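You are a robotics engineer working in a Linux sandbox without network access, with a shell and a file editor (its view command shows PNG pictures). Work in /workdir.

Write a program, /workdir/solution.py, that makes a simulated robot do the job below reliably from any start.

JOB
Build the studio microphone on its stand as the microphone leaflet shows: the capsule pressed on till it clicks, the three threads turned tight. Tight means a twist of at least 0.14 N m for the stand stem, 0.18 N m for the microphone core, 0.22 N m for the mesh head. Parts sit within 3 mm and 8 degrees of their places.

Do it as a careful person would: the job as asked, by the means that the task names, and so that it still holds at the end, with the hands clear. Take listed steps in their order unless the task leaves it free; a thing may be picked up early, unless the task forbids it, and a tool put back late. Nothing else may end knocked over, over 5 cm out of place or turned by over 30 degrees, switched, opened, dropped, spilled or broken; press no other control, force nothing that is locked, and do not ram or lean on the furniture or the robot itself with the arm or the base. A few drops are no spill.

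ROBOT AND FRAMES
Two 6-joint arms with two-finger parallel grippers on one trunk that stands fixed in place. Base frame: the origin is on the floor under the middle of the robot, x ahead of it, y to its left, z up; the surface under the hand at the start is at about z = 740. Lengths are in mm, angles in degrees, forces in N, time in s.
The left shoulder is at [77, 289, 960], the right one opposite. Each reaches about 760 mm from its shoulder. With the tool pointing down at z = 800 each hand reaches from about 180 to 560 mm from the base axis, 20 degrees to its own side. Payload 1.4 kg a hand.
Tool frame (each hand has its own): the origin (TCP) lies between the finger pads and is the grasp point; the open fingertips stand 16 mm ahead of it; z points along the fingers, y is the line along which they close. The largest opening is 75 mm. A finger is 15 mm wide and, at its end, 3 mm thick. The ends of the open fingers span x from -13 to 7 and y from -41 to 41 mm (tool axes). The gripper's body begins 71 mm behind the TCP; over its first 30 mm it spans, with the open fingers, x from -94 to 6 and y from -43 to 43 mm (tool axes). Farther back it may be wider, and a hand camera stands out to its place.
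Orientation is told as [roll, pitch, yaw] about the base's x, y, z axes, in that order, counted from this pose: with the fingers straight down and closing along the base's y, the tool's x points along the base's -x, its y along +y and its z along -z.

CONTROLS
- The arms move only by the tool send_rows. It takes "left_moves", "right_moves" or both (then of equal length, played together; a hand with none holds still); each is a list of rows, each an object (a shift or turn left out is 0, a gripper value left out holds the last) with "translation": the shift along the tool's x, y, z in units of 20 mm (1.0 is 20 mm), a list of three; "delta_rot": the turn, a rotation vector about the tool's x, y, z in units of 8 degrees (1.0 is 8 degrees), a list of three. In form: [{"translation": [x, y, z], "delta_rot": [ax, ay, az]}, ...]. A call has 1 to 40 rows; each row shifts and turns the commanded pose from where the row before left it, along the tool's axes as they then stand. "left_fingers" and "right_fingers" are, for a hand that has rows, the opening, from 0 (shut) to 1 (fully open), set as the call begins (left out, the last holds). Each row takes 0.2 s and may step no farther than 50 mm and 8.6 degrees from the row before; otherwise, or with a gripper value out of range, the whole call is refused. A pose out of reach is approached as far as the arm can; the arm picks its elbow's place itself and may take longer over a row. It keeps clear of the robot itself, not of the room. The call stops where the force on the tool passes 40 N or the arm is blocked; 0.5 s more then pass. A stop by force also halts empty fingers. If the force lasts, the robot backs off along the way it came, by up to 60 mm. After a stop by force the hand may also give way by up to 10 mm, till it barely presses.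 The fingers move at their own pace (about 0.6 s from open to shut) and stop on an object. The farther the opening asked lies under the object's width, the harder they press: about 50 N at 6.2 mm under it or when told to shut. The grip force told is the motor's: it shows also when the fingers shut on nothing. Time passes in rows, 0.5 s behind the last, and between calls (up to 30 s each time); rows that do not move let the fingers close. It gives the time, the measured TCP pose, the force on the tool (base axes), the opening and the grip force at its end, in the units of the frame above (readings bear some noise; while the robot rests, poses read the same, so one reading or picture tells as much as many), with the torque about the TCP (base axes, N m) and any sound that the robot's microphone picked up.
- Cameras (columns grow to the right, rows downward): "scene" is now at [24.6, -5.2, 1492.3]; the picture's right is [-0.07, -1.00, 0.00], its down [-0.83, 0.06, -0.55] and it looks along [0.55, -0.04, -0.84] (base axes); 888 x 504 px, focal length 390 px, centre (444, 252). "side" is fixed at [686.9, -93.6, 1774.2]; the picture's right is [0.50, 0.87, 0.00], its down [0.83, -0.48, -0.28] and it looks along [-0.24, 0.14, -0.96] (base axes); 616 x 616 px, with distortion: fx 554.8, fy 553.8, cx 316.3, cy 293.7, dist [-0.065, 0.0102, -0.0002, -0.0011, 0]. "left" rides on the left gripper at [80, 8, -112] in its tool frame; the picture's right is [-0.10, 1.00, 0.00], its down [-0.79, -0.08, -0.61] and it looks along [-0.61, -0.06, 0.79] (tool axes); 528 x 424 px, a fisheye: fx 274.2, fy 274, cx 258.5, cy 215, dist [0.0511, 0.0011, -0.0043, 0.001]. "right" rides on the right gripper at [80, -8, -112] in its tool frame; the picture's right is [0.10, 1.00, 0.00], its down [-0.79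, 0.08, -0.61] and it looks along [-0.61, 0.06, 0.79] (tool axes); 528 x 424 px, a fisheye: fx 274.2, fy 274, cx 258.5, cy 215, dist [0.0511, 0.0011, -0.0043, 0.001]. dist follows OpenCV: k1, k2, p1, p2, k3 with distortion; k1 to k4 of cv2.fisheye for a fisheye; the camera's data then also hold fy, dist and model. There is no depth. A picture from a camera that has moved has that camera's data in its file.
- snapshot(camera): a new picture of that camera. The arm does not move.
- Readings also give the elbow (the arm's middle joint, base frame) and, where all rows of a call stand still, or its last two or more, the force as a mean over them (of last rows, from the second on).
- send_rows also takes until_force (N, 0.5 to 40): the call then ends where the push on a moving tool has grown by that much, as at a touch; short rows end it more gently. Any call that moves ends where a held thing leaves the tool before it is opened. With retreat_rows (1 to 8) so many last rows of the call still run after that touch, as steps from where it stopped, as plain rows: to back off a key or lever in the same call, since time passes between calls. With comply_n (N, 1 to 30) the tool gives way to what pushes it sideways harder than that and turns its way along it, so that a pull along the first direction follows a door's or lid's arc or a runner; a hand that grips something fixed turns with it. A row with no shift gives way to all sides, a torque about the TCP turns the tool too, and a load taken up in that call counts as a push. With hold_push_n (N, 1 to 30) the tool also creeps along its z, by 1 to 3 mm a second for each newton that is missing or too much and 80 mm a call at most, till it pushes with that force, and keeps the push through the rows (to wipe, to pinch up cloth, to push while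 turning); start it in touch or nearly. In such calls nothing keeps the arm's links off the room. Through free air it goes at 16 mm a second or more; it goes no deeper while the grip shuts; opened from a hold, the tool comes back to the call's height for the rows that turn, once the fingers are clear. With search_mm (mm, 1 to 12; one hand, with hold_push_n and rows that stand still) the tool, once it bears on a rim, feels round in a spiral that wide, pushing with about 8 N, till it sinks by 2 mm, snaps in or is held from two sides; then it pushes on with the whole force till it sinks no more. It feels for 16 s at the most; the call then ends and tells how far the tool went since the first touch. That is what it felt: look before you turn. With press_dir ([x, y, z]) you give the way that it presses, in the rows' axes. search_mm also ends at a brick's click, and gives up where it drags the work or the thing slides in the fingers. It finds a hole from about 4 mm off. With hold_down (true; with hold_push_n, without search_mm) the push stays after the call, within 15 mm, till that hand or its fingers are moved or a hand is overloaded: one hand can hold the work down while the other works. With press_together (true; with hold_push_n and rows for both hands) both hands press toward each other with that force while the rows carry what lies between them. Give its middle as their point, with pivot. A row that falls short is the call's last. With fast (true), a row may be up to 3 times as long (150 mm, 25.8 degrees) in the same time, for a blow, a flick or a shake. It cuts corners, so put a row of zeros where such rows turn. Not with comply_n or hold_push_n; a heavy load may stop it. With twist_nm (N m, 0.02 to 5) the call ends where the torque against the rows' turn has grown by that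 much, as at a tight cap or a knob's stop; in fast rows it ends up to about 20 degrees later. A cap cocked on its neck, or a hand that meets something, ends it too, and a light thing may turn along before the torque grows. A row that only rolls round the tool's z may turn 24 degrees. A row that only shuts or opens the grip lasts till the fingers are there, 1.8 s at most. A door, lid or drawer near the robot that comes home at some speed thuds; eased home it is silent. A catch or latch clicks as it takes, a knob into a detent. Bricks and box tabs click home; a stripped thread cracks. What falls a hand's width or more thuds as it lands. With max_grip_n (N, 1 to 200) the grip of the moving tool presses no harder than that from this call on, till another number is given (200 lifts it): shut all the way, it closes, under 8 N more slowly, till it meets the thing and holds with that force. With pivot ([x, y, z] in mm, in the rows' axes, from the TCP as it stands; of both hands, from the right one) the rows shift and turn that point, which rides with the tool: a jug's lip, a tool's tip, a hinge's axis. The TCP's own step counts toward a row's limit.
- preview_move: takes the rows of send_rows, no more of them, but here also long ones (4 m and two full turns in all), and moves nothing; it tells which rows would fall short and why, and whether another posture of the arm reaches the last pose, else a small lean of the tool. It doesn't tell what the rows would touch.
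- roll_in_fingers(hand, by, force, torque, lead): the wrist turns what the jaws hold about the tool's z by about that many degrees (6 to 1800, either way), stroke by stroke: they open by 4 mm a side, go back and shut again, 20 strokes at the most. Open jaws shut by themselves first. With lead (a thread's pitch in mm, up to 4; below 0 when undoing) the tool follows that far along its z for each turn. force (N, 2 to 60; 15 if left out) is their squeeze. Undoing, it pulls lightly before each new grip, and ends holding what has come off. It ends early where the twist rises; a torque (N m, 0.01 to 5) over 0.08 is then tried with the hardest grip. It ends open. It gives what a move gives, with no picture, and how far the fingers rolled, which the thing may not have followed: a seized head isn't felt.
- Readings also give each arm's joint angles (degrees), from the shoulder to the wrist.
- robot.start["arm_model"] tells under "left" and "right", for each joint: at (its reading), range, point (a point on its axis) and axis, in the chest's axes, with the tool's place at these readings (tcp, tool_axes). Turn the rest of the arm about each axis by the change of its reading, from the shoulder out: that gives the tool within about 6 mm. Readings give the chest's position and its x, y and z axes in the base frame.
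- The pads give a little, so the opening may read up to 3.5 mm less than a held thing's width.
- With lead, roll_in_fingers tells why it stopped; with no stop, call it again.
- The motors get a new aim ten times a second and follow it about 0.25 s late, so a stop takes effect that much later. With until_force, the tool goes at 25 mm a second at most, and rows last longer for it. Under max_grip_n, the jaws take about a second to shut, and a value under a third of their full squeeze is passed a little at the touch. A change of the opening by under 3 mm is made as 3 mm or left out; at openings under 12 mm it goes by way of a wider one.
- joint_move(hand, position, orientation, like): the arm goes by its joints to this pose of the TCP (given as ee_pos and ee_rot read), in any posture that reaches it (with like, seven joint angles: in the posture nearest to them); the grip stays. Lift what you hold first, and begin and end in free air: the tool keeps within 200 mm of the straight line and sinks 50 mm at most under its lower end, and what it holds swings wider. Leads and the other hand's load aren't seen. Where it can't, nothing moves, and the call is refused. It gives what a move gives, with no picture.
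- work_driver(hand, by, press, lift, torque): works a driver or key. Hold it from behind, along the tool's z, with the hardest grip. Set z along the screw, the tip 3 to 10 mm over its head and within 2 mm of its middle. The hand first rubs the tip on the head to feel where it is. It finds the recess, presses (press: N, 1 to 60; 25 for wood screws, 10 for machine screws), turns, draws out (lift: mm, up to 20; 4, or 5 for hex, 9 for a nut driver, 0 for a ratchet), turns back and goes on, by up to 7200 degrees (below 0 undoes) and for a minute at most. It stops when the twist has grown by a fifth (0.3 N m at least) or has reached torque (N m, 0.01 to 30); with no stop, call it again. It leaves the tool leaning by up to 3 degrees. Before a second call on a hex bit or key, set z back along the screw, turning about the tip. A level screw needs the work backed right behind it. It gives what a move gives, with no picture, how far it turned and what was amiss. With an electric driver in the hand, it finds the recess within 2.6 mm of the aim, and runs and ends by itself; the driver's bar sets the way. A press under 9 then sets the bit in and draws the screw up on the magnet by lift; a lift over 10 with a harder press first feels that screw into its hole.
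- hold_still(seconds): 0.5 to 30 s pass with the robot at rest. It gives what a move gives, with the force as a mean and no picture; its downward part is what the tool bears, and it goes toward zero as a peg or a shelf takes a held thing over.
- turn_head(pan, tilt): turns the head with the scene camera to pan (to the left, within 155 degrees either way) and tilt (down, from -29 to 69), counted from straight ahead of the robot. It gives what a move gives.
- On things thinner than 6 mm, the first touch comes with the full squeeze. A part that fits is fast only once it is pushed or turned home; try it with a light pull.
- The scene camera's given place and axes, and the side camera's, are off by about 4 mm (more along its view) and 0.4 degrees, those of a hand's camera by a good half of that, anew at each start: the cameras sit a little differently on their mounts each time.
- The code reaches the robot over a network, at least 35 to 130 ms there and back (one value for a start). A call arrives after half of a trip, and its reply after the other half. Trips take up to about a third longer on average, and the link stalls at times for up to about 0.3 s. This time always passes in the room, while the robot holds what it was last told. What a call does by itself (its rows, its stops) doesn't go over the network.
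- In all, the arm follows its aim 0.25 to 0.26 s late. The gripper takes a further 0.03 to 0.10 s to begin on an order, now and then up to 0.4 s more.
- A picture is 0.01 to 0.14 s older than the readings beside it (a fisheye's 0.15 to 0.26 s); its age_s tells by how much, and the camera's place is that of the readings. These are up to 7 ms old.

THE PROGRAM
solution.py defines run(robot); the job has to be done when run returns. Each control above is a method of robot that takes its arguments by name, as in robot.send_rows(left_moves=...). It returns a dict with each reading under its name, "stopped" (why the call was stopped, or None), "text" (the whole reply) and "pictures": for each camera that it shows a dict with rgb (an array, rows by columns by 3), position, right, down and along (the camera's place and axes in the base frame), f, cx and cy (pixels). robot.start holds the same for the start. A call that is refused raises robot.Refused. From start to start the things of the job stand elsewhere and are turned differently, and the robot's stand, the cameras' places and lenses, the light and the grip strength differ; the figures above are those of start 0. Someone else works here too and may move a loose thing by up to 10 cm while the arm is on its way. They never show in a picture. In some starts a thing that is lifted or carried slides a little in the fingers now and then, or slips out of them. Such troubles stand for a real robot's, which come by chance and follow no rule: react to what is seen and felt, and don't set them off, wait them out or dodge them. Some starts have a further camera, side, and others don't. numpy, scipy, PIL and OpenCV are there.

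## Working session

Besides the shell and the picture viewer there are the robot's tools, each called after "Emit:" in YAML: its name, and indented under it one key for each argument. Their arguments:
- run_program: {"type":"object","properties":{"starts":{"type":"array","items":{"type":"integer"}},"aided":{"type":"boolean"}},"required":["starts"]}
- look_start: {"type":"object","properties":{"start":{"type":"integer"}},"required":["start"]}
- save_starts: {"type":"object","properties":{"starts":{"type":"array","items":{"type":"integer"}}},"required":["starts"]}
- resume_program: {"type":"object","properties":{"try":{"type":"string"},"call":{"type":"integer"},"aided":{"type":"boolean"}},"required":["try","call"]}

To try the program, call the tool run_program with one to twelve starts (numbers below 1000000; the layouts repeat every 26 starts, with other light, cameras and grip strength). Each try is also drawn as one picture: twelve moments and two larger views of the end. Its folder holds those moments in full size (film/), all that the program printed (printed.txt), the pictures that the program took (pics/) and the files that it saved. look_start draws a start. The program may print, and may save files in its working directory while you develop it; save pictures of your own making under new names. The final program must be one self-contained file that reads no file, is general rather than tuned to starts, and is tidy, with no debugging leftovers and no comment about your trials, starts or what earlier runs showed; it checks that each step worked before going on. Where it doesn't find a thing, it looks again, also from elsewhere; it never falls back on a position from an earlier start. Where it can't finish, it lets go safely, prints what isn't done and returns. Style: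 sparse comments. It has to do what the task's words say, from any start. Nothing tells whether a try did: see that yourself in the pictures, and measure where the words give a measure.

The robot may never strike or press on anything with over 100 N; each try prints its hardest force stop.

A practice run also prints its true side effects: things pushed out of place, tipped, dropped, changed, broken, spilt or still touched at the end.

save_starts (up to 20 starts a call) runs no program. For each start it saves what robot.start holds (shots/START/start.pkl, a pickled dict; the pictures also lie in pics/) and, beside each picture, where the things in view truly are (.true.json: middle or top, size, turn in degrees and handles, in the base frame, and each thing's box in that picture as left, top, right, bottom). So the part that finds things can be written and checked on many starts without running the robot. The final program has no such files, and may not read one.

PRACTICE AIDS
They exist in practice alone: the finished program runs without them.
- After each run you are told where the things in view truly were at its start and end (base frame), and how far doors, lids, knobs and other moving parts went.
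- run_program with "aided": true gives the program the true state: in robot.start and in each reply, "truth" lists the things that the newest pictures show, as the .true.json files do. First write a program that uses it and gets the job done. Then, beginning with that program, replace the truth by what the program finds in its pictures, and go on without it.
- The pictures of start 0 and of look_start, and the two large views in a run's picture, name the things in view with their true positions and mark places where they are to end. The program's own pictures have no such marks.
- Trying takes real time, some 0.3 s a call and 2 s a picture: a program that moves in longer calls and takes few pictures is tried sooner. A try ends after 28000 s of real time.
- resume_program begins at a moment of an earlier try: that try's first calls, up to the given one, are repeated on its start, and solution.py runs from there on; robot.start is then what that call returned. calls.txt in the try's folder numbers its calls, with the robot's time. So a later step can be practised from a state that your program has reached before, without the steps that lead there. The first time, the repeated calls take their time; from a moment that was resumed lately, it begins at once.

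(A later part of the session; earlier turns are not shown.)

View /workdir/pics/a.png

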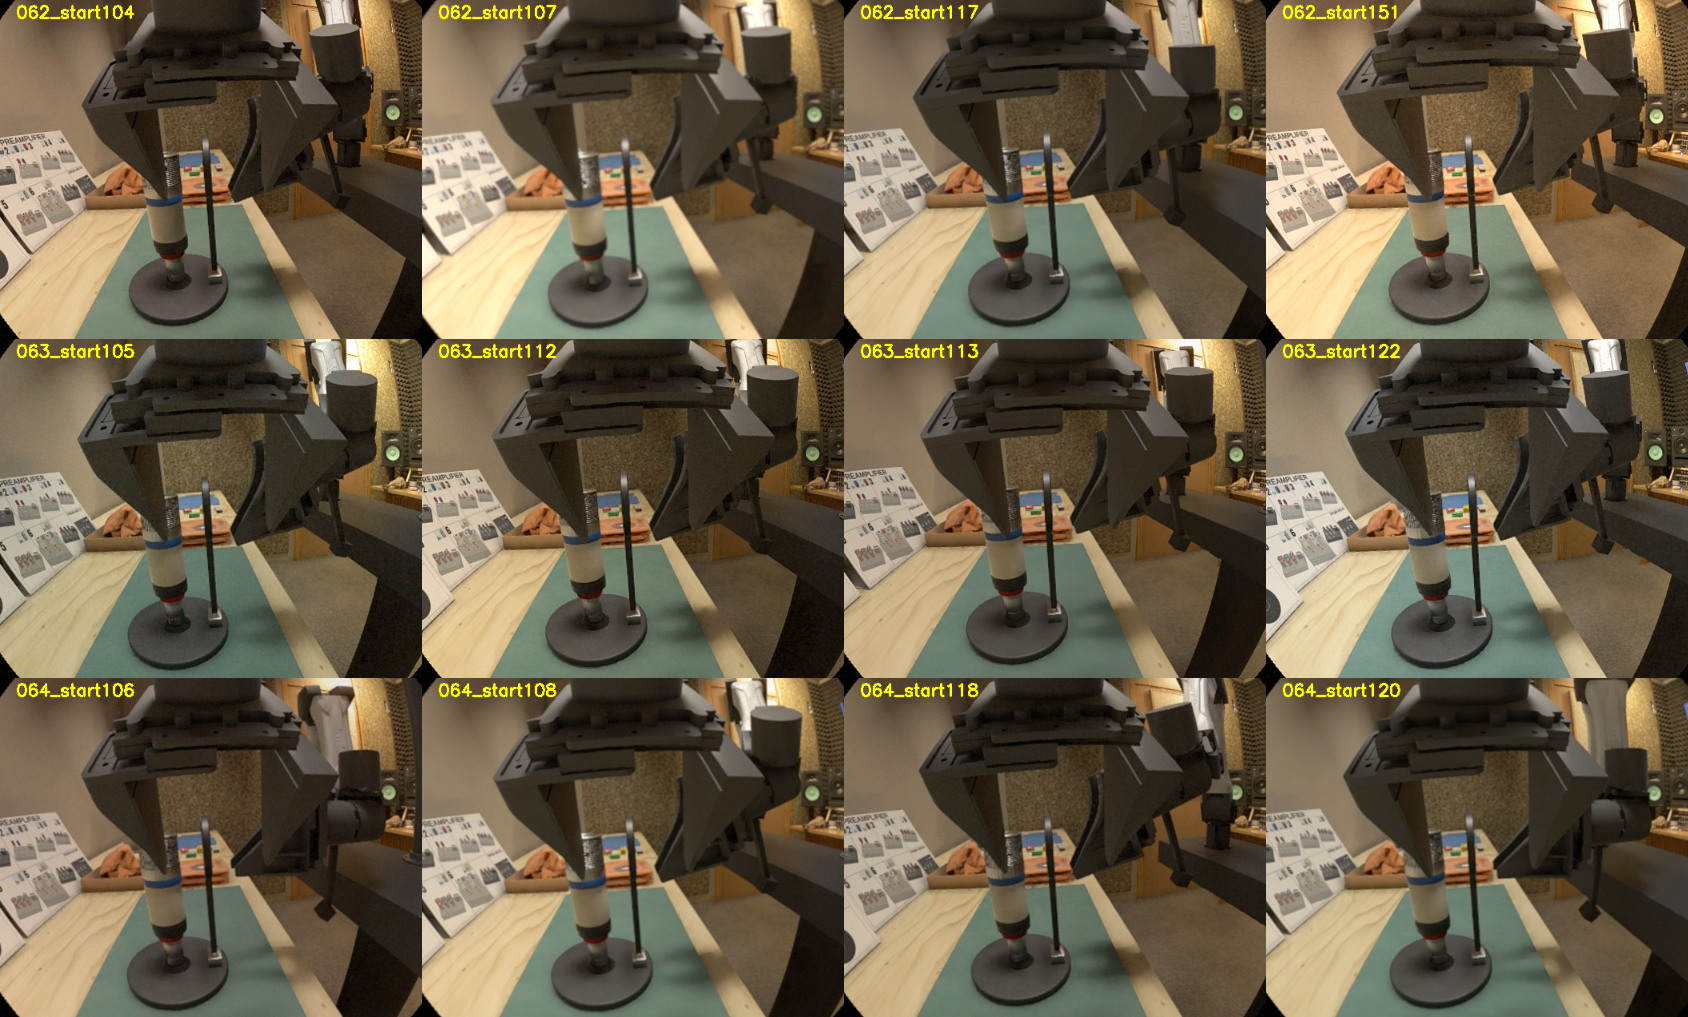

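```bash
cd /workdir && sed -n 25,220p src/10_geometry.py
```

```text
# ---------------------------------------------------------------- geometry

def norm(v):
    return np.linalg.norm(v, axis=-1)


def unit(v):
    return v / (norm(v)[..., None] + 1e-12)


def dot(a, b):
    return (a * b).sum(-1)


def angle_between(a, b):
    return np.degrees(np.arccos(np.clip(dot(a, b), -1, 1)))


def turn(vector):
    """Rotation matrices for rotation vectors in degrees."""
    v = np.radians(vector)
    return Rotation.from_rotvec(v.reshape(-1, 3)).as_matrix().reshape(v.shape + (3,))


def about(axis, angle):
    return turn(np.multiply.outer(angle, axis))


def turn_vector(R):
    return np.degrees(Rotation.from_matrix(R).as_rotvec())


def heading(angle):
    return about(Z, angle)[..., 0]


def bearing(v):
    return np.degrees(np.arctan2(v[..., 1], v[..., 0]))


def pose(R=np.eye(3), p=(0, 0, 0)):
    T = np.zeros(np.broadcast_shapes(np.shape(R)[:-2], np.shape(p)[:-1]) + (4, 4))
    T[..., :3, :3], T[..., :3, 3], T[..., 3, 3] = R, p, 1
    return T


def shift(p):
    return pose(p=p)


def rotate(R, v):
    return (R[..., :3, :3] @ np.asarray(v, float)[..., None])[..., 0]


def inverse(T):
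    R = np.swapaxes(T[..., :3, :3], -1, -2)
    return pose(R, -rotate(R, T[..., :3, 3]))


def carry(T, points):
    """Points (n, 3) under the poses T (..., 4, 4)."""
    return np.asarray(points) @ np.swapaxes(T[..., :3, :3], -1, -2) + T[..., None, :3, 3]


def nudge(T, step):
    """Shift by step[:3] and turn by step[3:] about the pose's own origin, in the outer axes."""
    return pose(turn(step[..., 3:]) @ T[..., :3, :3], T[..., :3, 3] + step[..., :3])


def step_between(A, B):
    R = B[..., :3, :3] @ np.swapaxes(A[..., :3, :3], -1, -2)
    return np.concatenate([B[..., :3, 3] - A[..., :3, 3], turn_vector(R)], -1)


def swing(point, axis, angle):
    """The motion that turns the world about a line."""
    return shift(point) @ pose(about(axis, angle)) @ shift(-np.asarray(point))


def axis_pose(origin, axis):
    """A pose with z along axis and y level."""
    z = unit(np.asarray(axis, float))
    y = unit(np.cross(z, np.where(np.abs(z[..., 2:]) > 0.9, X, -Z)))
    return pose(np.stack([np.cross(y, z), y, z], -1), origin)


def aim(yaw, pitch, roll=0.0):
    """Tool axes: fingers pitched from straight down toward the heading yaw, rolled about themselves."""
    return about(Z, yaw) @ about(Y, -np.asarray(pitch, float)) @ TOOL_DOWN @ about(Z, roll)


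def straight(A, B, mm=10.0, degrees=4.0):
    """Poses from A (left out) to B along a line."""
    step = step_between(A, B)
    n = int(np.ceil(max(norm(step[:3]) / mm, norm(step[3:]) / degrees, 1e-6)))
    return nudge(A, np.outer(np.arange(1, n + 1) / n, step))


def grid(*values):
    return [g.ravel() for g in np.meshgrid(*values, indexing="ij")]


def combinations(*values):
    return np.c_[tuple(grid(*values))].astype(float)


def cheapest(costs):
    return np.unravel_index(costs.argmin(), costs.shape)


def joined(pieces):
    return tuple(map(np.concatenate, zip(*pieces)))


def robust_fit(residuals, x, steps, prior, sigma, weight=1.0, rounds=3):
    """Gauss-Newton with outliers weighed down; residuals takes a batch of parameter vectors."""
    for _ in range(rounds):
        r = residuals(np.vstack([x, x + np.diag(steps)]))
        J, r = ((r[1:] - r[0]) / steps[:, None]).T, r[0]
        w = weight / (sigma * (1 + (r / (2 * sigma)) ** 2)) ** 2
        info = J.T @ (J * w[:, None]) + prior
        x = x - np.linalg.solve(info, J.T @ (w * r) + prior @ x)
    return x, info


# ---------------------------------------------------------------- kinematics

class Chain:
    """One arm. Its six joints are counted from the pose with the upper arm upright and the tool down."""

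    UPPER, FORE, WRIST, TOOL = 264.0, np.array([245.0, 0, 60]), 73.95, np.array([44.0, 0, 166.3])
    LIMITS = np.array([[-140, 140], [-88, 118], [-88, 85], [-178, -2], [-88, 88], [-118, 118]], float)

    def __init__(self, start, side):
        points = np.array(start["arm_model"][side]["point"]) + start["chest position"]
        self.root = np.r_[points[0, :2], points[1, 2]]
        self.neck = norm(points[1] - self.root)

    def links(self, q):
        """Shoulder, elbow, fourth joint, wrist centre, and the tool's pose."""
        base = about(Z, q[..., 0])
        upper, fore, wrist = (base @ about(Y, q[..., 1:k].sum(-1)) for k in (2, 3, 4))
        shoulder = self.root + self.neck * base[..., 0]
        elbow = shoulder + self.UPPER * upper[..., 2]
        fourth = elbow + fore @ self.FORE
        centre = fourth - self.WRIST * wrist[..., 2]
        R = wrist @ about(X, q[..., 4]) @ about(Z, q[..., 5]) @ TOOL_DOWN
        return shoulder, elbow, fourth, centre, pose(R, centre + R @ self.TOOL)

    def tool(self, q):
        return self.links(q)[4]

    def motor(self, q):
        """The far end of the motor that stands out from the wrist centre."""
        return self.links(q)[3] + rotate(about(Z, q[..., 0]) @ about(Y, q[..., 1:4].sum(-1)), [72, 0, 3])

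    def joints(self, T):
        """Joint angles for the poses T; not a number where the arm is too short."""
        R = T[..., :3, :3]
        w = T[..., :3, 3] - R @ self.TOOL - self.root
        yaw = bearing(w)
        M = about(Z, -yaw) @ R @ TOOL_DOWN
        pitch = np.arctan2(M[..., 0, 2], M[..., 2, 2])
        r = norm(w[..., :2]) - self.neck + self.WRIST * np.sin(pitch)
        h = w[..., 2] + self.WRIST * np.cos(pitch)
        d, a, b = np.hypot(r, h), self.UPPER, norm(self.FORE)
        with np.errstate(invalid="ignore"):
            upper = np.arctan2(r, h) - np.arccos((a * a + d * d - b * b) / (2 * a * d))
            bend = np.pi / 2 - np.arccos((a * a + b * b - d * d) / (2 * a * b))
        fore = bend + np.arctan2(self.FORE[2], self.FORE[0])
        return np.degrees(np.stack([np.radians(yaw), upper, fore, pitch - upper - fore,
                                    -np.arcsin(np.clip(M[..., 1, 2], -1, 1)),
                                    np.arctan2(M[..., 1, 0], M[..., 1, 1])], -1))

    def room(self, q):
        """Degrees left to a joint limit or to the stretched elbow. The fourth joint stops sooner at a long reach."""
        room = np.minimum(q - self.LIMITS[:, 0], self.LIMITS[:, 1] - q).min(-1)
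        fourth = -q[..., 3] - 3 - 0.08 * np.maximum(q[..., 1], 0) - 0.002 * np.minimum(q[..., 2], 0) ** 2
        return np.nan_to_num(np.min([room, fourth, (q[..., 2] + 68) / 2], 0), nan=-90)

    def jacobian(self, q):
        """Tool motion (mm, degrees) per degree of each joint."""
        return step_between(self.tool(q), self.tool(q + 0.01 * np.eye(6))).T / 0.01

    def gravity(self, q):
        """Rough torques (N m) of the arm's weight on its joints."""
        shoulder, elbow, fourth, centre, T = self.links(q)
        hand = T[..., :3, 3] + rotate(T, [-30, 0, -110])
        out = heading(q[..., 0])
        side = np.cross(Z, out)
        on_fourth = 9 * (hand - fourth)
        on_elbow = 9 * (hand - elbow) + 10 * (fourth - elbow)
        on_shoulder = on_elbow + 30 * (elbow - shoulder)
        roll = -9 * dot(hand - centre, side) * np.cos(np.radians(q[..., 1:4].sum(-1)))
        return np.stack([dot(on_shoulder, out), dot(on_elbow, out), dot(on_fourth, out), roll], -1) / 1000
```

Emit:
run_program:
  starts: [109,115,116,119]

```text
start 109: the program ran to its end; ended at 1564 s after 703 calls; force stops 0; side effects: none; picture: runs/065_start109/film.png
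truly, at the start (base frame, mm): rubber damper middle [336.0, 171.0, 757.0], turned 116.0 degrees; microphone sleeve middle [646.0, 93.0, 761.0], turned 94.0 degrees; trim ring middle [385.0, -354.0, 756.0], turned -176.0 degrees; pop shield middle [542.0, -310.0, 852.0], turned -90.0 degrees; stand stem middle [380.0, -96.0, 764.0], turned -50.0 degrees; microphone core middle [483.0, -266.0, 772.0], turned 124.0 degrees; microphone capsule middle [424.0, -237.0, 762.0], turned 31.0 degrees; mesh head middle [571.0, -201.0, 775.0], turned -164.0 degrees; microphone stand base middle [480.0, -70.0, 768.0], turned -90.0 degrees; microphone work board middle [470.0, -70.0, 754.0], turned -90.0 degrees; folded orange t-shirt middle [463.0, -510.0, 771.0], turned -89.0 degrees; folded orange t-shirt middle [473.0, -506.0, 750.0], turned -91.0 degrees
truly, at the end (base frame, mm): rubber damper middle [480.0, -69.0, 821.0], turned 97.0 degrees; microphone sleeve middle [480.0, -69.0, 868.0], turned -78.0 degrees; trim ring middle [480.0, -69.0, 897.0], turned 114.0 degrees; pop shield middle [425.0, -69.0, 866.0], turned -90.0 degrees; stand stem middle [479.0, -69.0, 805.0], turned -135.0 degrees; microphone core middle [479.0, -69.0, 872.0], turned -173.0 degrees; microphone capsule middle [479.0, -69.0, 919.0], turned 49.0 degrees; mesh head middle [479.0, -69.0, 924.0], turned -146.0 degrees; folded orange t-shirt middle [463.0, -510.0, 771.0], turned -89.0 degrees; folded orange t-shirt middle [473.0, -506.0, 750.0], turned -91.0 degrees; yellow block middle [515.0, 658.0, 752.0], turned -86.0 degrees; red block middle [593.0, 658.0, 765.0], turned -95.0 degrees
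The microphone is built.

start 115: the program ran to its end; ended at 1497 s after 660 calls; force stops 0; side effects: none; picture: runs/065_start115/film.png
truly, at the start (base frame, mm): rubber damper middle [280.0, 202.0, 755.0], turned 87.0 degrees; microphone sleeve middle [541.0, 252.0, 776.0], turned -133.0 degrees; trim ring middle [279.0, 39.0, 754.0], turned 47.0 degrees; pop shield middle [492.0, -260.0, 852.0], turned -90.0 degrees; stand stem middle [271.0, 253.0, 755.0], turned -129.0 degrees; microphone core middle [343.0, 131.0, 772.0], turned -48.0 degrees; microphone capsule middle [375.0, -193.0, 762.0], turned 25.0 degrees; mesh head middle [578.0, -157.0, 763.0], turned 22.0 degrees; folded orange t-shirt middle [413.0, -460.0, 771.0], turned -89.0 degrees; folded orange t-shirt middle [423.0, -455.0, 750.0], turned -91.0 degrees; microphone stand base middle [430.0, -20.0, 768.0], turned -90.0 degrees; microphone work board middle [420.0, -20.0, 754.0], turned -90.0 degrees; earplug case middle [430.0, -745.0, 749.0], turned -2.0 degrees; orange t-shirt middle [665.0, -505.0, 778.0], its own corners (two of the hem, then the upper outer ends) [[653.0, -524.0, 745.0], [663.0, -473.0, 746.0], [636.0, -417.0, 745.0], [727.0, -555.0, 745.0]], the middle of its top edge [658.0, -480.0, 813.0], 18% lying open; card tray middle [665.0, -495.0, 762.0], turned -90.0 degrees
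truly, at the end (base frame, mm): rubber damper middle [432.0, -18.0, 821.0], turned -33.0 degrees; microphone sleeve middle [432.0, -19.0, 868.0], turned -172.0 degrees; trim ring middle [431.0, -19.0, 897.0], turned -139.0 degrees; pop shield middle [377.0, -17.0, 866.0], turned -91.0 degrees; stand stem middle [431.0, -18.0, 805.0], turned -151.0 degrees; microphone core middle [431.0, -18.0, 872.0], turned 154.0 degrees; microphone capsule middle [431.0, -18.0, 919.0], turned 46.0 degrees; mesh head middle [431.0, -18.0, 924.0], turned 57.0 degrees; folded orange t-shirt middle [413.0, -460.0, 771.0], turned -89.0 degrees; folded orange t-shirt middle [423.0, -455.0, 750.0], turned -91.0 degrees; yellow block middle [465.0, 708.0, 752.0], turned -86.0 degrees; earplug case middle [430.0, -745.0, 749.0], turned -2.0 degrees; red block middle [543.0, 708.0, 765.0], turned -95.0 degrees; orange t-shirt middle [665.0, -505.0, 778.0], its own corners (two of the hem, then the upper outer ends) [[653.0, -524.0, 745.0], [663.0, -473.0, 746.0], [636.0, -417.0, 745.0], [727.0, -555.0, 745.0]], the middle of its top edge [658.0, -480.0, 813.0], 18% lying open
The microphone is built.

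start 116: the program ran to its end; ended at 1630 s after 708 calls; force stops 0; side effects: none; picture: runs/065_start116/film.png
truly, at the start (base frame, mm): rubber damper middle [355.0, -49.0, 757.0], turned 1.0 degrees; microphone sleeve middle [528.0, 185.0, 776.0], turned -111.0 degrees; trim ring middle [387.0, -289.0, 756.0], turned 150.0 degrees; pop shield middle [542.0, -260.0, 852.0], turned -90.0 degrees; stand stem middle [577.0, 115.0, 764.0], turned -126.0 degrees; microphone core middle [385.0, 191.0, 772.0], turned 59.0 degrees; microphone capsule middle [513.0, -188.0, 762.0], turned 37.0 degrees; mesh head middle [635.0, -112.0, 763.0], turned 43.0 degrees; folded orange t-shirt middle [463.0, -460.0, 771.0], turned -89.0 degrees; microphone stand base middle [480.0, -20.0, 768.0], turned -90.0 degrees; folded orange t-shirt middle [473.0, -456.0, 750.0], turned -91.0 degrees; microphone work board middle [470.0, -20.0, 754.0], turned -90.0 degrees; yellow block middle [515.0, 708.0, 752.0], turned -86.0 degrees
truly, at the end (base frame, mm): rubber damper middle [481.0, -20.0, 821.0], turned -5.0 degrees; microphone sleeve middle [480.0, -20.0, 868.0], turned -132.0 degrees; trim ring middle [480.0, -20.0, 897.0], turned -176.0 degrees; pop shield middle [426.0, -19.0, 866.0], turned -91.0 degrees; stand stem middle [480.0, -20.0, 805.0], turned -178.0 degrees; microphone core middle [480.0, -20.0, 872.0], turned -61.0 degrees; microphone capsule middle [480.0, -20.0, 919.0], turned 76.0 degrees; mesh head middle [480.0, -20.0, 924.0], turned 51.0 degrees; folded orange t-shirt middle [463.0, -460.0, 771.0], turned -89.0 degrees; folded orange t-shirt middle [473.0, -456.0, 750.0], turned -91.0 degrees; yellow block middle [515.0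, 708.0, 752.0], turned -86.0 degrees; earplug case middle [480.0, -745.0, 749.0], turned -2.0 degrees
The microphone is built.

start 119: the program ran to its end; ended at 1606 s after 708 calls; force stops 0; side effects: none; picture: runs/065_start119/film.png
truly, at the start (base frame, mm): rubber damper middle [341.0, 101.0, 757.0], turned -59.0 degrees; microphone sleeve middle [644.0, 248.0, 761.0], turned -84.0 degrees; trim ring middle [329.0, -87.0, 754.0], turned -101.0 degrees; pop shield middle [542.0, -160.0, 852.0], turned -90.0 degrees; stand stem middle [460.0, 219.0, 764.0], turned 60.0 degrees; microphone core middle [320.0, 311.0, 766.0], turned -171.0 degrees; microphone capsule middle [589.0, -65.0, 762.0], turned -99.0 degrees; mesh head middle [473.0, -93.0, 775.0], turned 126.0 degrees; microphone stand base middle [480.0, 80.0, 768.0], turned -90.0 degrees; microphone work board middle [470.0, 80.0, 754.0], turned -90.0 degrees; folded orange t-shirt middle [463.0, -360.0, 771.0], turned -89.0 degrees; folded orange t-shirt middle [473.0, -356.0, 750.0], turned -91.0 degrees
truly, at the end (base frame, mm): rubber damper middle [481.0, 80.0, 821.0], turned -20.0 degrees; microphone sleeve middle [482.0, 80.0, 868.0], turned -101.0 degrees; trim ring middle [482.0, 80.0, 897.0], turned 108.0 degrees; pop shield middle [427.0, 81.0, 866.0], turned -90.0 degrees; stand stem middle [481.0, 80.0, 805.0], turned 134.0 degrees; microphone core middle [481.0, 80.0, 872.0], turned 116.0 degrees; microphone capsule middle [481.0, 80.0, 919.0], turned -51.0 degrees; mesh head middle [481.0, 80.0, 924.0], turned 137.0 degrees; folded orange t-shirt middle [463.0, -360.0, 771.0], turned -89.0 degrees; folded orange t-shirt middle [473.0, -356.0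, 750.0], turned -91.0 degrees; earplug case middle [480.0, -645.0, 749.0], turned -2.0 degrees
The microphone is built.
```

Emit:
run_program:
  starts: [121,126,128,129]

```text
start 121: the program ran to its end; ended at 1801 s after 781 calls; force stops 0; side effects: none; picture: runs/066_start121/film.png
truly, at the start (base frame, mm): rubber damper middle [337.0, 129.0, 757.0], turned -19.0 degrees; microphone sleeve middle [410.0, 299.0, 776.0], turned 144.0 degrees; trim ring middle [367.0, -218.0, 756.0], turned 33.0 degrees; pop shield middle [542.0, -210.0, 852.0], turned -90.0 degrees; stand stem middle [505.0, 318.0, 764.0], turned -56.0 degrees; microphone core middle [585.0, 208.0, 770.0], turned -114.0 degrees; microphone capsule middle [594.0, -5.0, 762.0], turned 142.0 degrees; mesh head middle [596.0, 80.0, 775.0], turned -56.0 degrees; microphone stand base middle [480.0, 30.0, 768.0], turned -90.0 degrees; microphone work board middle [470.0, 30.0, 754.0], turned -90.0 degrees; folded orange t-shirt middle [463.0, -410.0, 771.0], turned -89.0 degrees
truly, at the end (base frame, mm): rubber damper middle [481.0, 30.0, 821.0], turned 11.0 degrees; microphone sleeve middle [481.0, 30.0, 868.0], turned 94.0 degrees; trim ring middle [480.0, 30.0, 897.0], turned 46.0 degrees; pop shield middle [427.0, 30.0, 866.0], turned -90.0 degrees; stand stem middle [481.0, 30.0, 805.0], turned 159.0 degrees; microphone core middle [481.0, 30.0, 872.0], turned 46.0 degrees; microphone capsule middle [481.0, 30.0, 919.0], turned 142.0 degrees; mesh head middle [481.0, 30.0, 924.0], turned -78.0 degrees; folded orange t-shirt middle [463.0, -410.0, 771.0], turned -89.0 degrees; folded orange t-shirt middle [473.0, -406.0, 750.0], turned -91.0 degrees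; earplug case middle [480.0, -695.0, 749.0], turned -2.0 degrees
Trouble with the stand stem: a move of the left hand fell short (stopped in row 8 (left hand): the held thing left the tool; the commanded pose is now the measured one).
Trouble with the sleeve: a move of the left hand fell short (stopped in row 10 (left hand): the held thing left the tool; the commanded pose is now the measured one).
The microphone is built.

start 126: the program ran to its end; ended at 1449 s after 662 calls; force stops 0; side effects: none; picture: runs/066_start126/film.png
truly, at the start (base frame, mm): rubber damper middle [412.0, 244.0, 755.0], turned 64.0 degrees; microphone sleeve middle [410.0, 81.0, 776.0], turned -123.0 degrees; trim ring middle [380.0, -335.0, 756.0], turned -124.0 degrees; pop shield middle [542.0, -310.0, 852.0], turned -90.0 degrees; stand stem middle [344.0, -111.0, 764.0], turned -48.0 degrees; microphone core middle [508.0, 264.0, 766.0], turned 30.0 degrees; microphone capsule middle [480.0, -190.0, 762.0], turned 60.0 degrees; mesh head middle [641.0, -99.0, 763.0], turned 112.0 degrees; microphone stand base middle [480.0, -70.0, 768.0], turned -90.0 degrees; microphone work board middle [470.0, -70.0, 754.0], turned -90.0 degrees; folded orange t-shirt middle [463.0, -510.0, 771.0], turned -89.0 degrees; folded orange t-shirt middle [473.0, -506.0, 750.0], turned -91.0 degrees
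truly, at the end (base frame, mm): rubber damper middle [480.0, -69.0, 821.0], turned -38.0 degrees; microphone sleeve middle [480.0, -69.0, 868.0], turned -142.0 degrees; trim ring middle [479.0, -69.0, 897.0], turned -178.0 degrees; pop shield middle [426.0, -68.0, 866.0], turned -90.0 degrees; stand stem middle [480.0, -69.0, 805.0], turned 115.0 degrees; microphone core middle [480.0, -69.0, 872.0], turned 151.0 degrees; microphone capsule middle [480.0, -69.0, 919.0], turned 75.0 degrees; mesh head middle [480.0, -69.0, 924.0], turned 114.0 degrees; folded orange t-shirt middle [463.0, -510.0, 771.0], turned -89.0 degrees; folded orange t-shirt middle [473.0, -506.0, 750.0], turned -91.0 degrees; yellow block middle [515.0, 658.0, 752.0], turned -86.0 degrees; red block middle [593.0, 658.0, 765.0], turned -95.0 degrees
The microphone is built.

start 128: the program ran to its end; ended at 1575 s after 710 calls; force stops 0; side effects: none; picture: runs/066_start128/film.png
truly, at the start (base frame, mm): rubber damper middle [524.0, 232.0, 757.0], turned -106.0 degrees; microphone sleeve middle [336.0, 50.0, 776.0], turned 146.0 degrees; trim ring middle [328.0, -39.0, 754.0], turned 14.0 degrees; pop shield middle [542.0, -260.0, 852.0], turned -90.0 degrees; stand stem middle [599.0, 167.0, 764.0], turned -42.0 degrees; microphone core middle [449.0, 142.0, 772.0], turned 11.0 degrees; microphone capsule middle [596.0, -79.0, 762.0], turned -60.0 degrees; mesh head middle [437.0, -142.0, 775.0], turned -168.0 degrees; microphone stand base middle [480.0, -20.0, 768.0], turned -90.0 degrees; microphone work board middle [470.0, -20.0, 754.0], turned -90.0 degrees; folded orange t-shirt middle [463.0, -460.0, 771.0], turned -89.0 degrees; folded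 orange t-shirt middle [473.0, -456.0, 750.0], turned -91.0 degrees
truly, at the end (base frame, mm): rubber damper middle [481.0, -20.0, 821.0], turned -136.0 degrees; microphone sleeve middle [480.0, -20.0, 868.0], turned 127.0 degrees; trim ring middle [480.0, -20.0, 897.0], turned -103.0 degrees; pop shield middle [426.0, -19.0, 866.0], turned -90.0 degrees; stand stem middle [480.0, -20.0, 805.0], turned 139.0 degrees; microphone core middle [480.0, -20.0, 872.0], turned 141.0 degrees; microphone capsule middle [480.0, -20.0, 919.0], turned -52.0 degrees; mesh head middle [480.0, -20.0, 924.0], turned -170.0 degrees; folded orange t-shirt middle [463.0, -460.0, 771.0], turned -89.0 degrees; folded orange t-shirt middle [473.0, -456.0, 750.0], turned -91.0 degrees; yellow block middle [515.0, 708.0, 752.0], turned -86.0 degrees; earplug case middle [480.0, -745.0, 749.0], turned -2.0 degrees
The microphone is built.

start 129: the program ran to its end; ended at 1538 s after 688 calls; force stops 0; side effects: none; picture: runs/066_start129/film.png
truly, at the start (base frame, mm): rubber damper middle [290.0, 226.0, 757.0], turned -67.0 degrees; microphone sleeve middle [602.0, 244.0, 761.0], turned -94.0 degrees; trim ring middle [278.0, -54.0, 754.0], turned 60.0 degrees; pop shield middle [492.0, -210.0, 852.0], turned -90.0 degrees; stand stem middle [387.0, 320.0, 764.0], turned -16.0 degrees; microphone core middle [503.0, 325.0, 771.0], turned 33.0 degrees; microphone capsule middle [575.0, -10.0, 750.0], turned -56.0 degrees; mesh head middle [521.0, -121.0, 775.0], turned 50.0 degrees; folded orange t-shirt middle [413.0, -410.0, 771.0], turned -89.0 degrees; folded orange t-shirt middle [423.0, -405.0, 750.0], turned -91.0 degrees; microphone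 stand base middle [430.0, 30.0, 768.0], turned -90.0 degrees; microphone work board middle [420.0, 30.0, 754.0], turned -90.0 degrees; earplug case middle [430.0, -695.0, 749.0], turned -2.0 degrees; orange t-shirt middle [665.0, -455.0, 778.0], its own corners (two of the hem, then the upper outer ends) [[653.0, -474.0, 745.0], [663.0, -423.0, 746.0], [636.0, -367.0, 745.0], [727.0, -505.0, 745.0]], the middle of its top edge [658.0, -430.0, 813.0], 18% lying open; card tray middle [665.0, -445.0, 762.0], turned -90.0 degrees
truly, at the end (base frame, mm): rubber damper middle [430.0, 30.0, 821.0], turned -91.0 degrees; microphone sleeve middle [430.0, 31.0, 868.0], turned -112.0 degrees; trim ring middle [430.0, 30.0, 897.0], turned 116.0 degrees; pop shield middle [376.0, 32.0, 866.0], turned -91.0 degrees; stand stem middle [430.0, 30.0, 805.0], turned 159.0 degrees; microphone core middle [430.0, 30.0, 872.0], turned 146.0 degrees; microphone capsule middle [430.0, 30.0, 919.0], turned -44.0 degrees; mesh head middle [430.0, 30.0, 924.0], turned 96.0 degrees; folded orange t-shirt middle [413.0, -410.0, 771.0], turned -89.0 degrees; folded orange t-shirt middle [423.0, -405.0, 750.0], turned -91.0 degrees; earplug case middle [430.0, -695.0, 749.0], turned -2.0 degrees; yellow block middle [465.0, 758.0, 752.0], turned -86.0 degrees; orange t-shirt middle [665.0, -455.0, 778.0], its own corners (two of the hem, then the upper outer ends) [[653.0, -474.0, 745.0], [663.0, -423.0, 746.0], [636.0, -367.0, 745.0], [727.0, -505.0, 745.0]], the middle of its top edge [658.0, -430.0, 813.0], 18% lying open
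The microphone is built.
```

```bash
cd /workdir; cmp solution.py old/solution_060.py && echo same; grep -c "left the tool" runs/06[2-6]_start*/printed.txt | grep -v ":0"; grep -h Trouble runs/06[2-6]_start*/printed.txt | grep -v "left the tool"; python3 - <<'EOF'
import glob,cv2,numpy as np
ims=[]
for d in sorted(glob.glob('runs/06[56]_start*')):
    s=[f for f in sorted(glob.glob(d+'/pics/*.png'),key=lambda f:int(f.split('/')[-1].split('_')[0])) if 'scene' not in f][-1]
    im=cv2.imread(s)[::-1,::-1]; im=(255*(im/255.)**.75).astype(np.uint8).copy(); cv2.putText(im,d[5:],(20,22),0,.7,(0,255,255),2); ims.append(cv2.resize(im,None,fx=.8,fy=.8))
cv2.imwrite('pics/a.png',np.vstack([np.hstack(ims[i:i+4]) for i in range(0,8,4)]))
EOF
```

```text
same
runs/063_start122/printed.txt:3
runs/064_start118/printed.txt:1
runs/064_start120/printed.txt:1
runs/066_start121/printed.txt:2
```

View /workdir/pics/a.png

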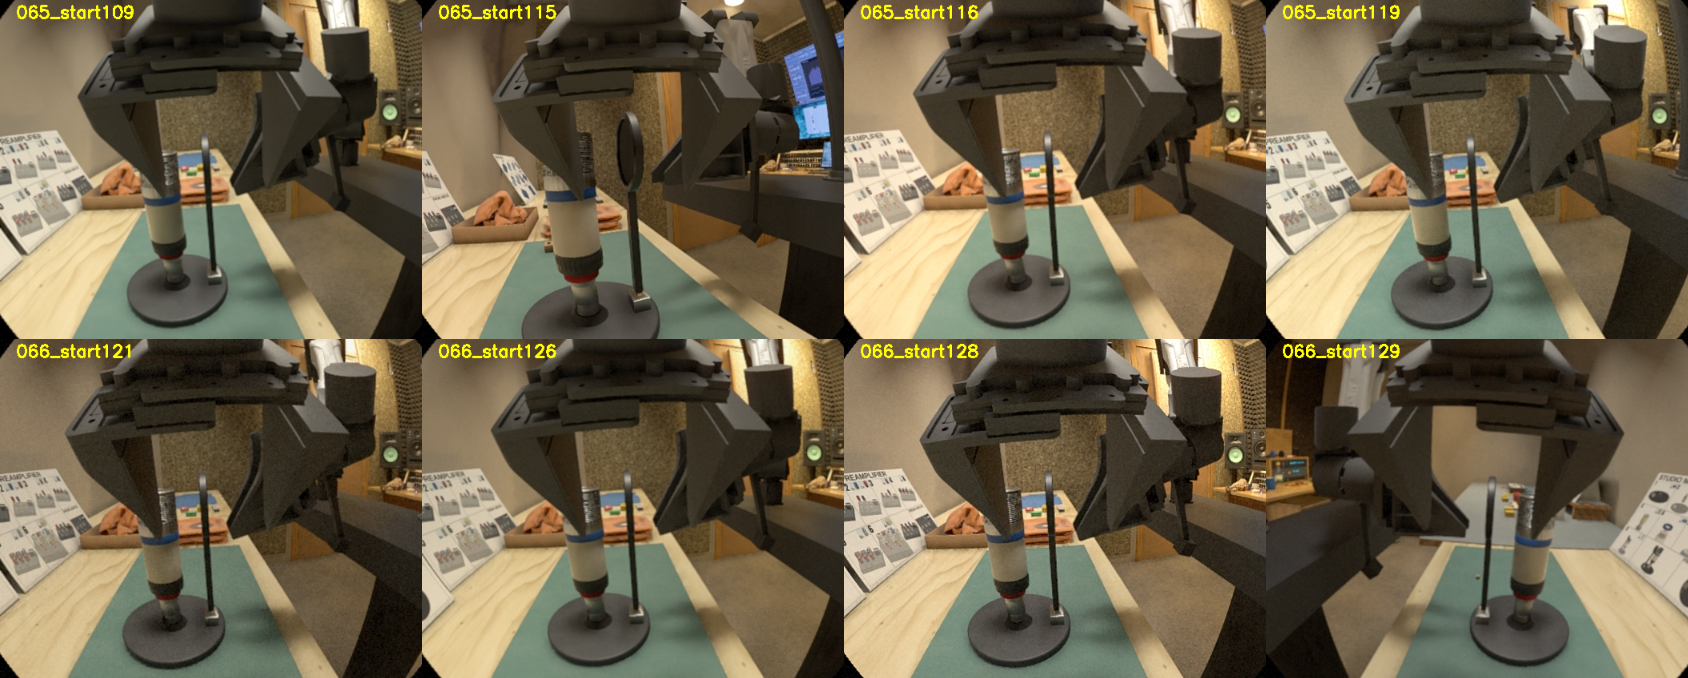

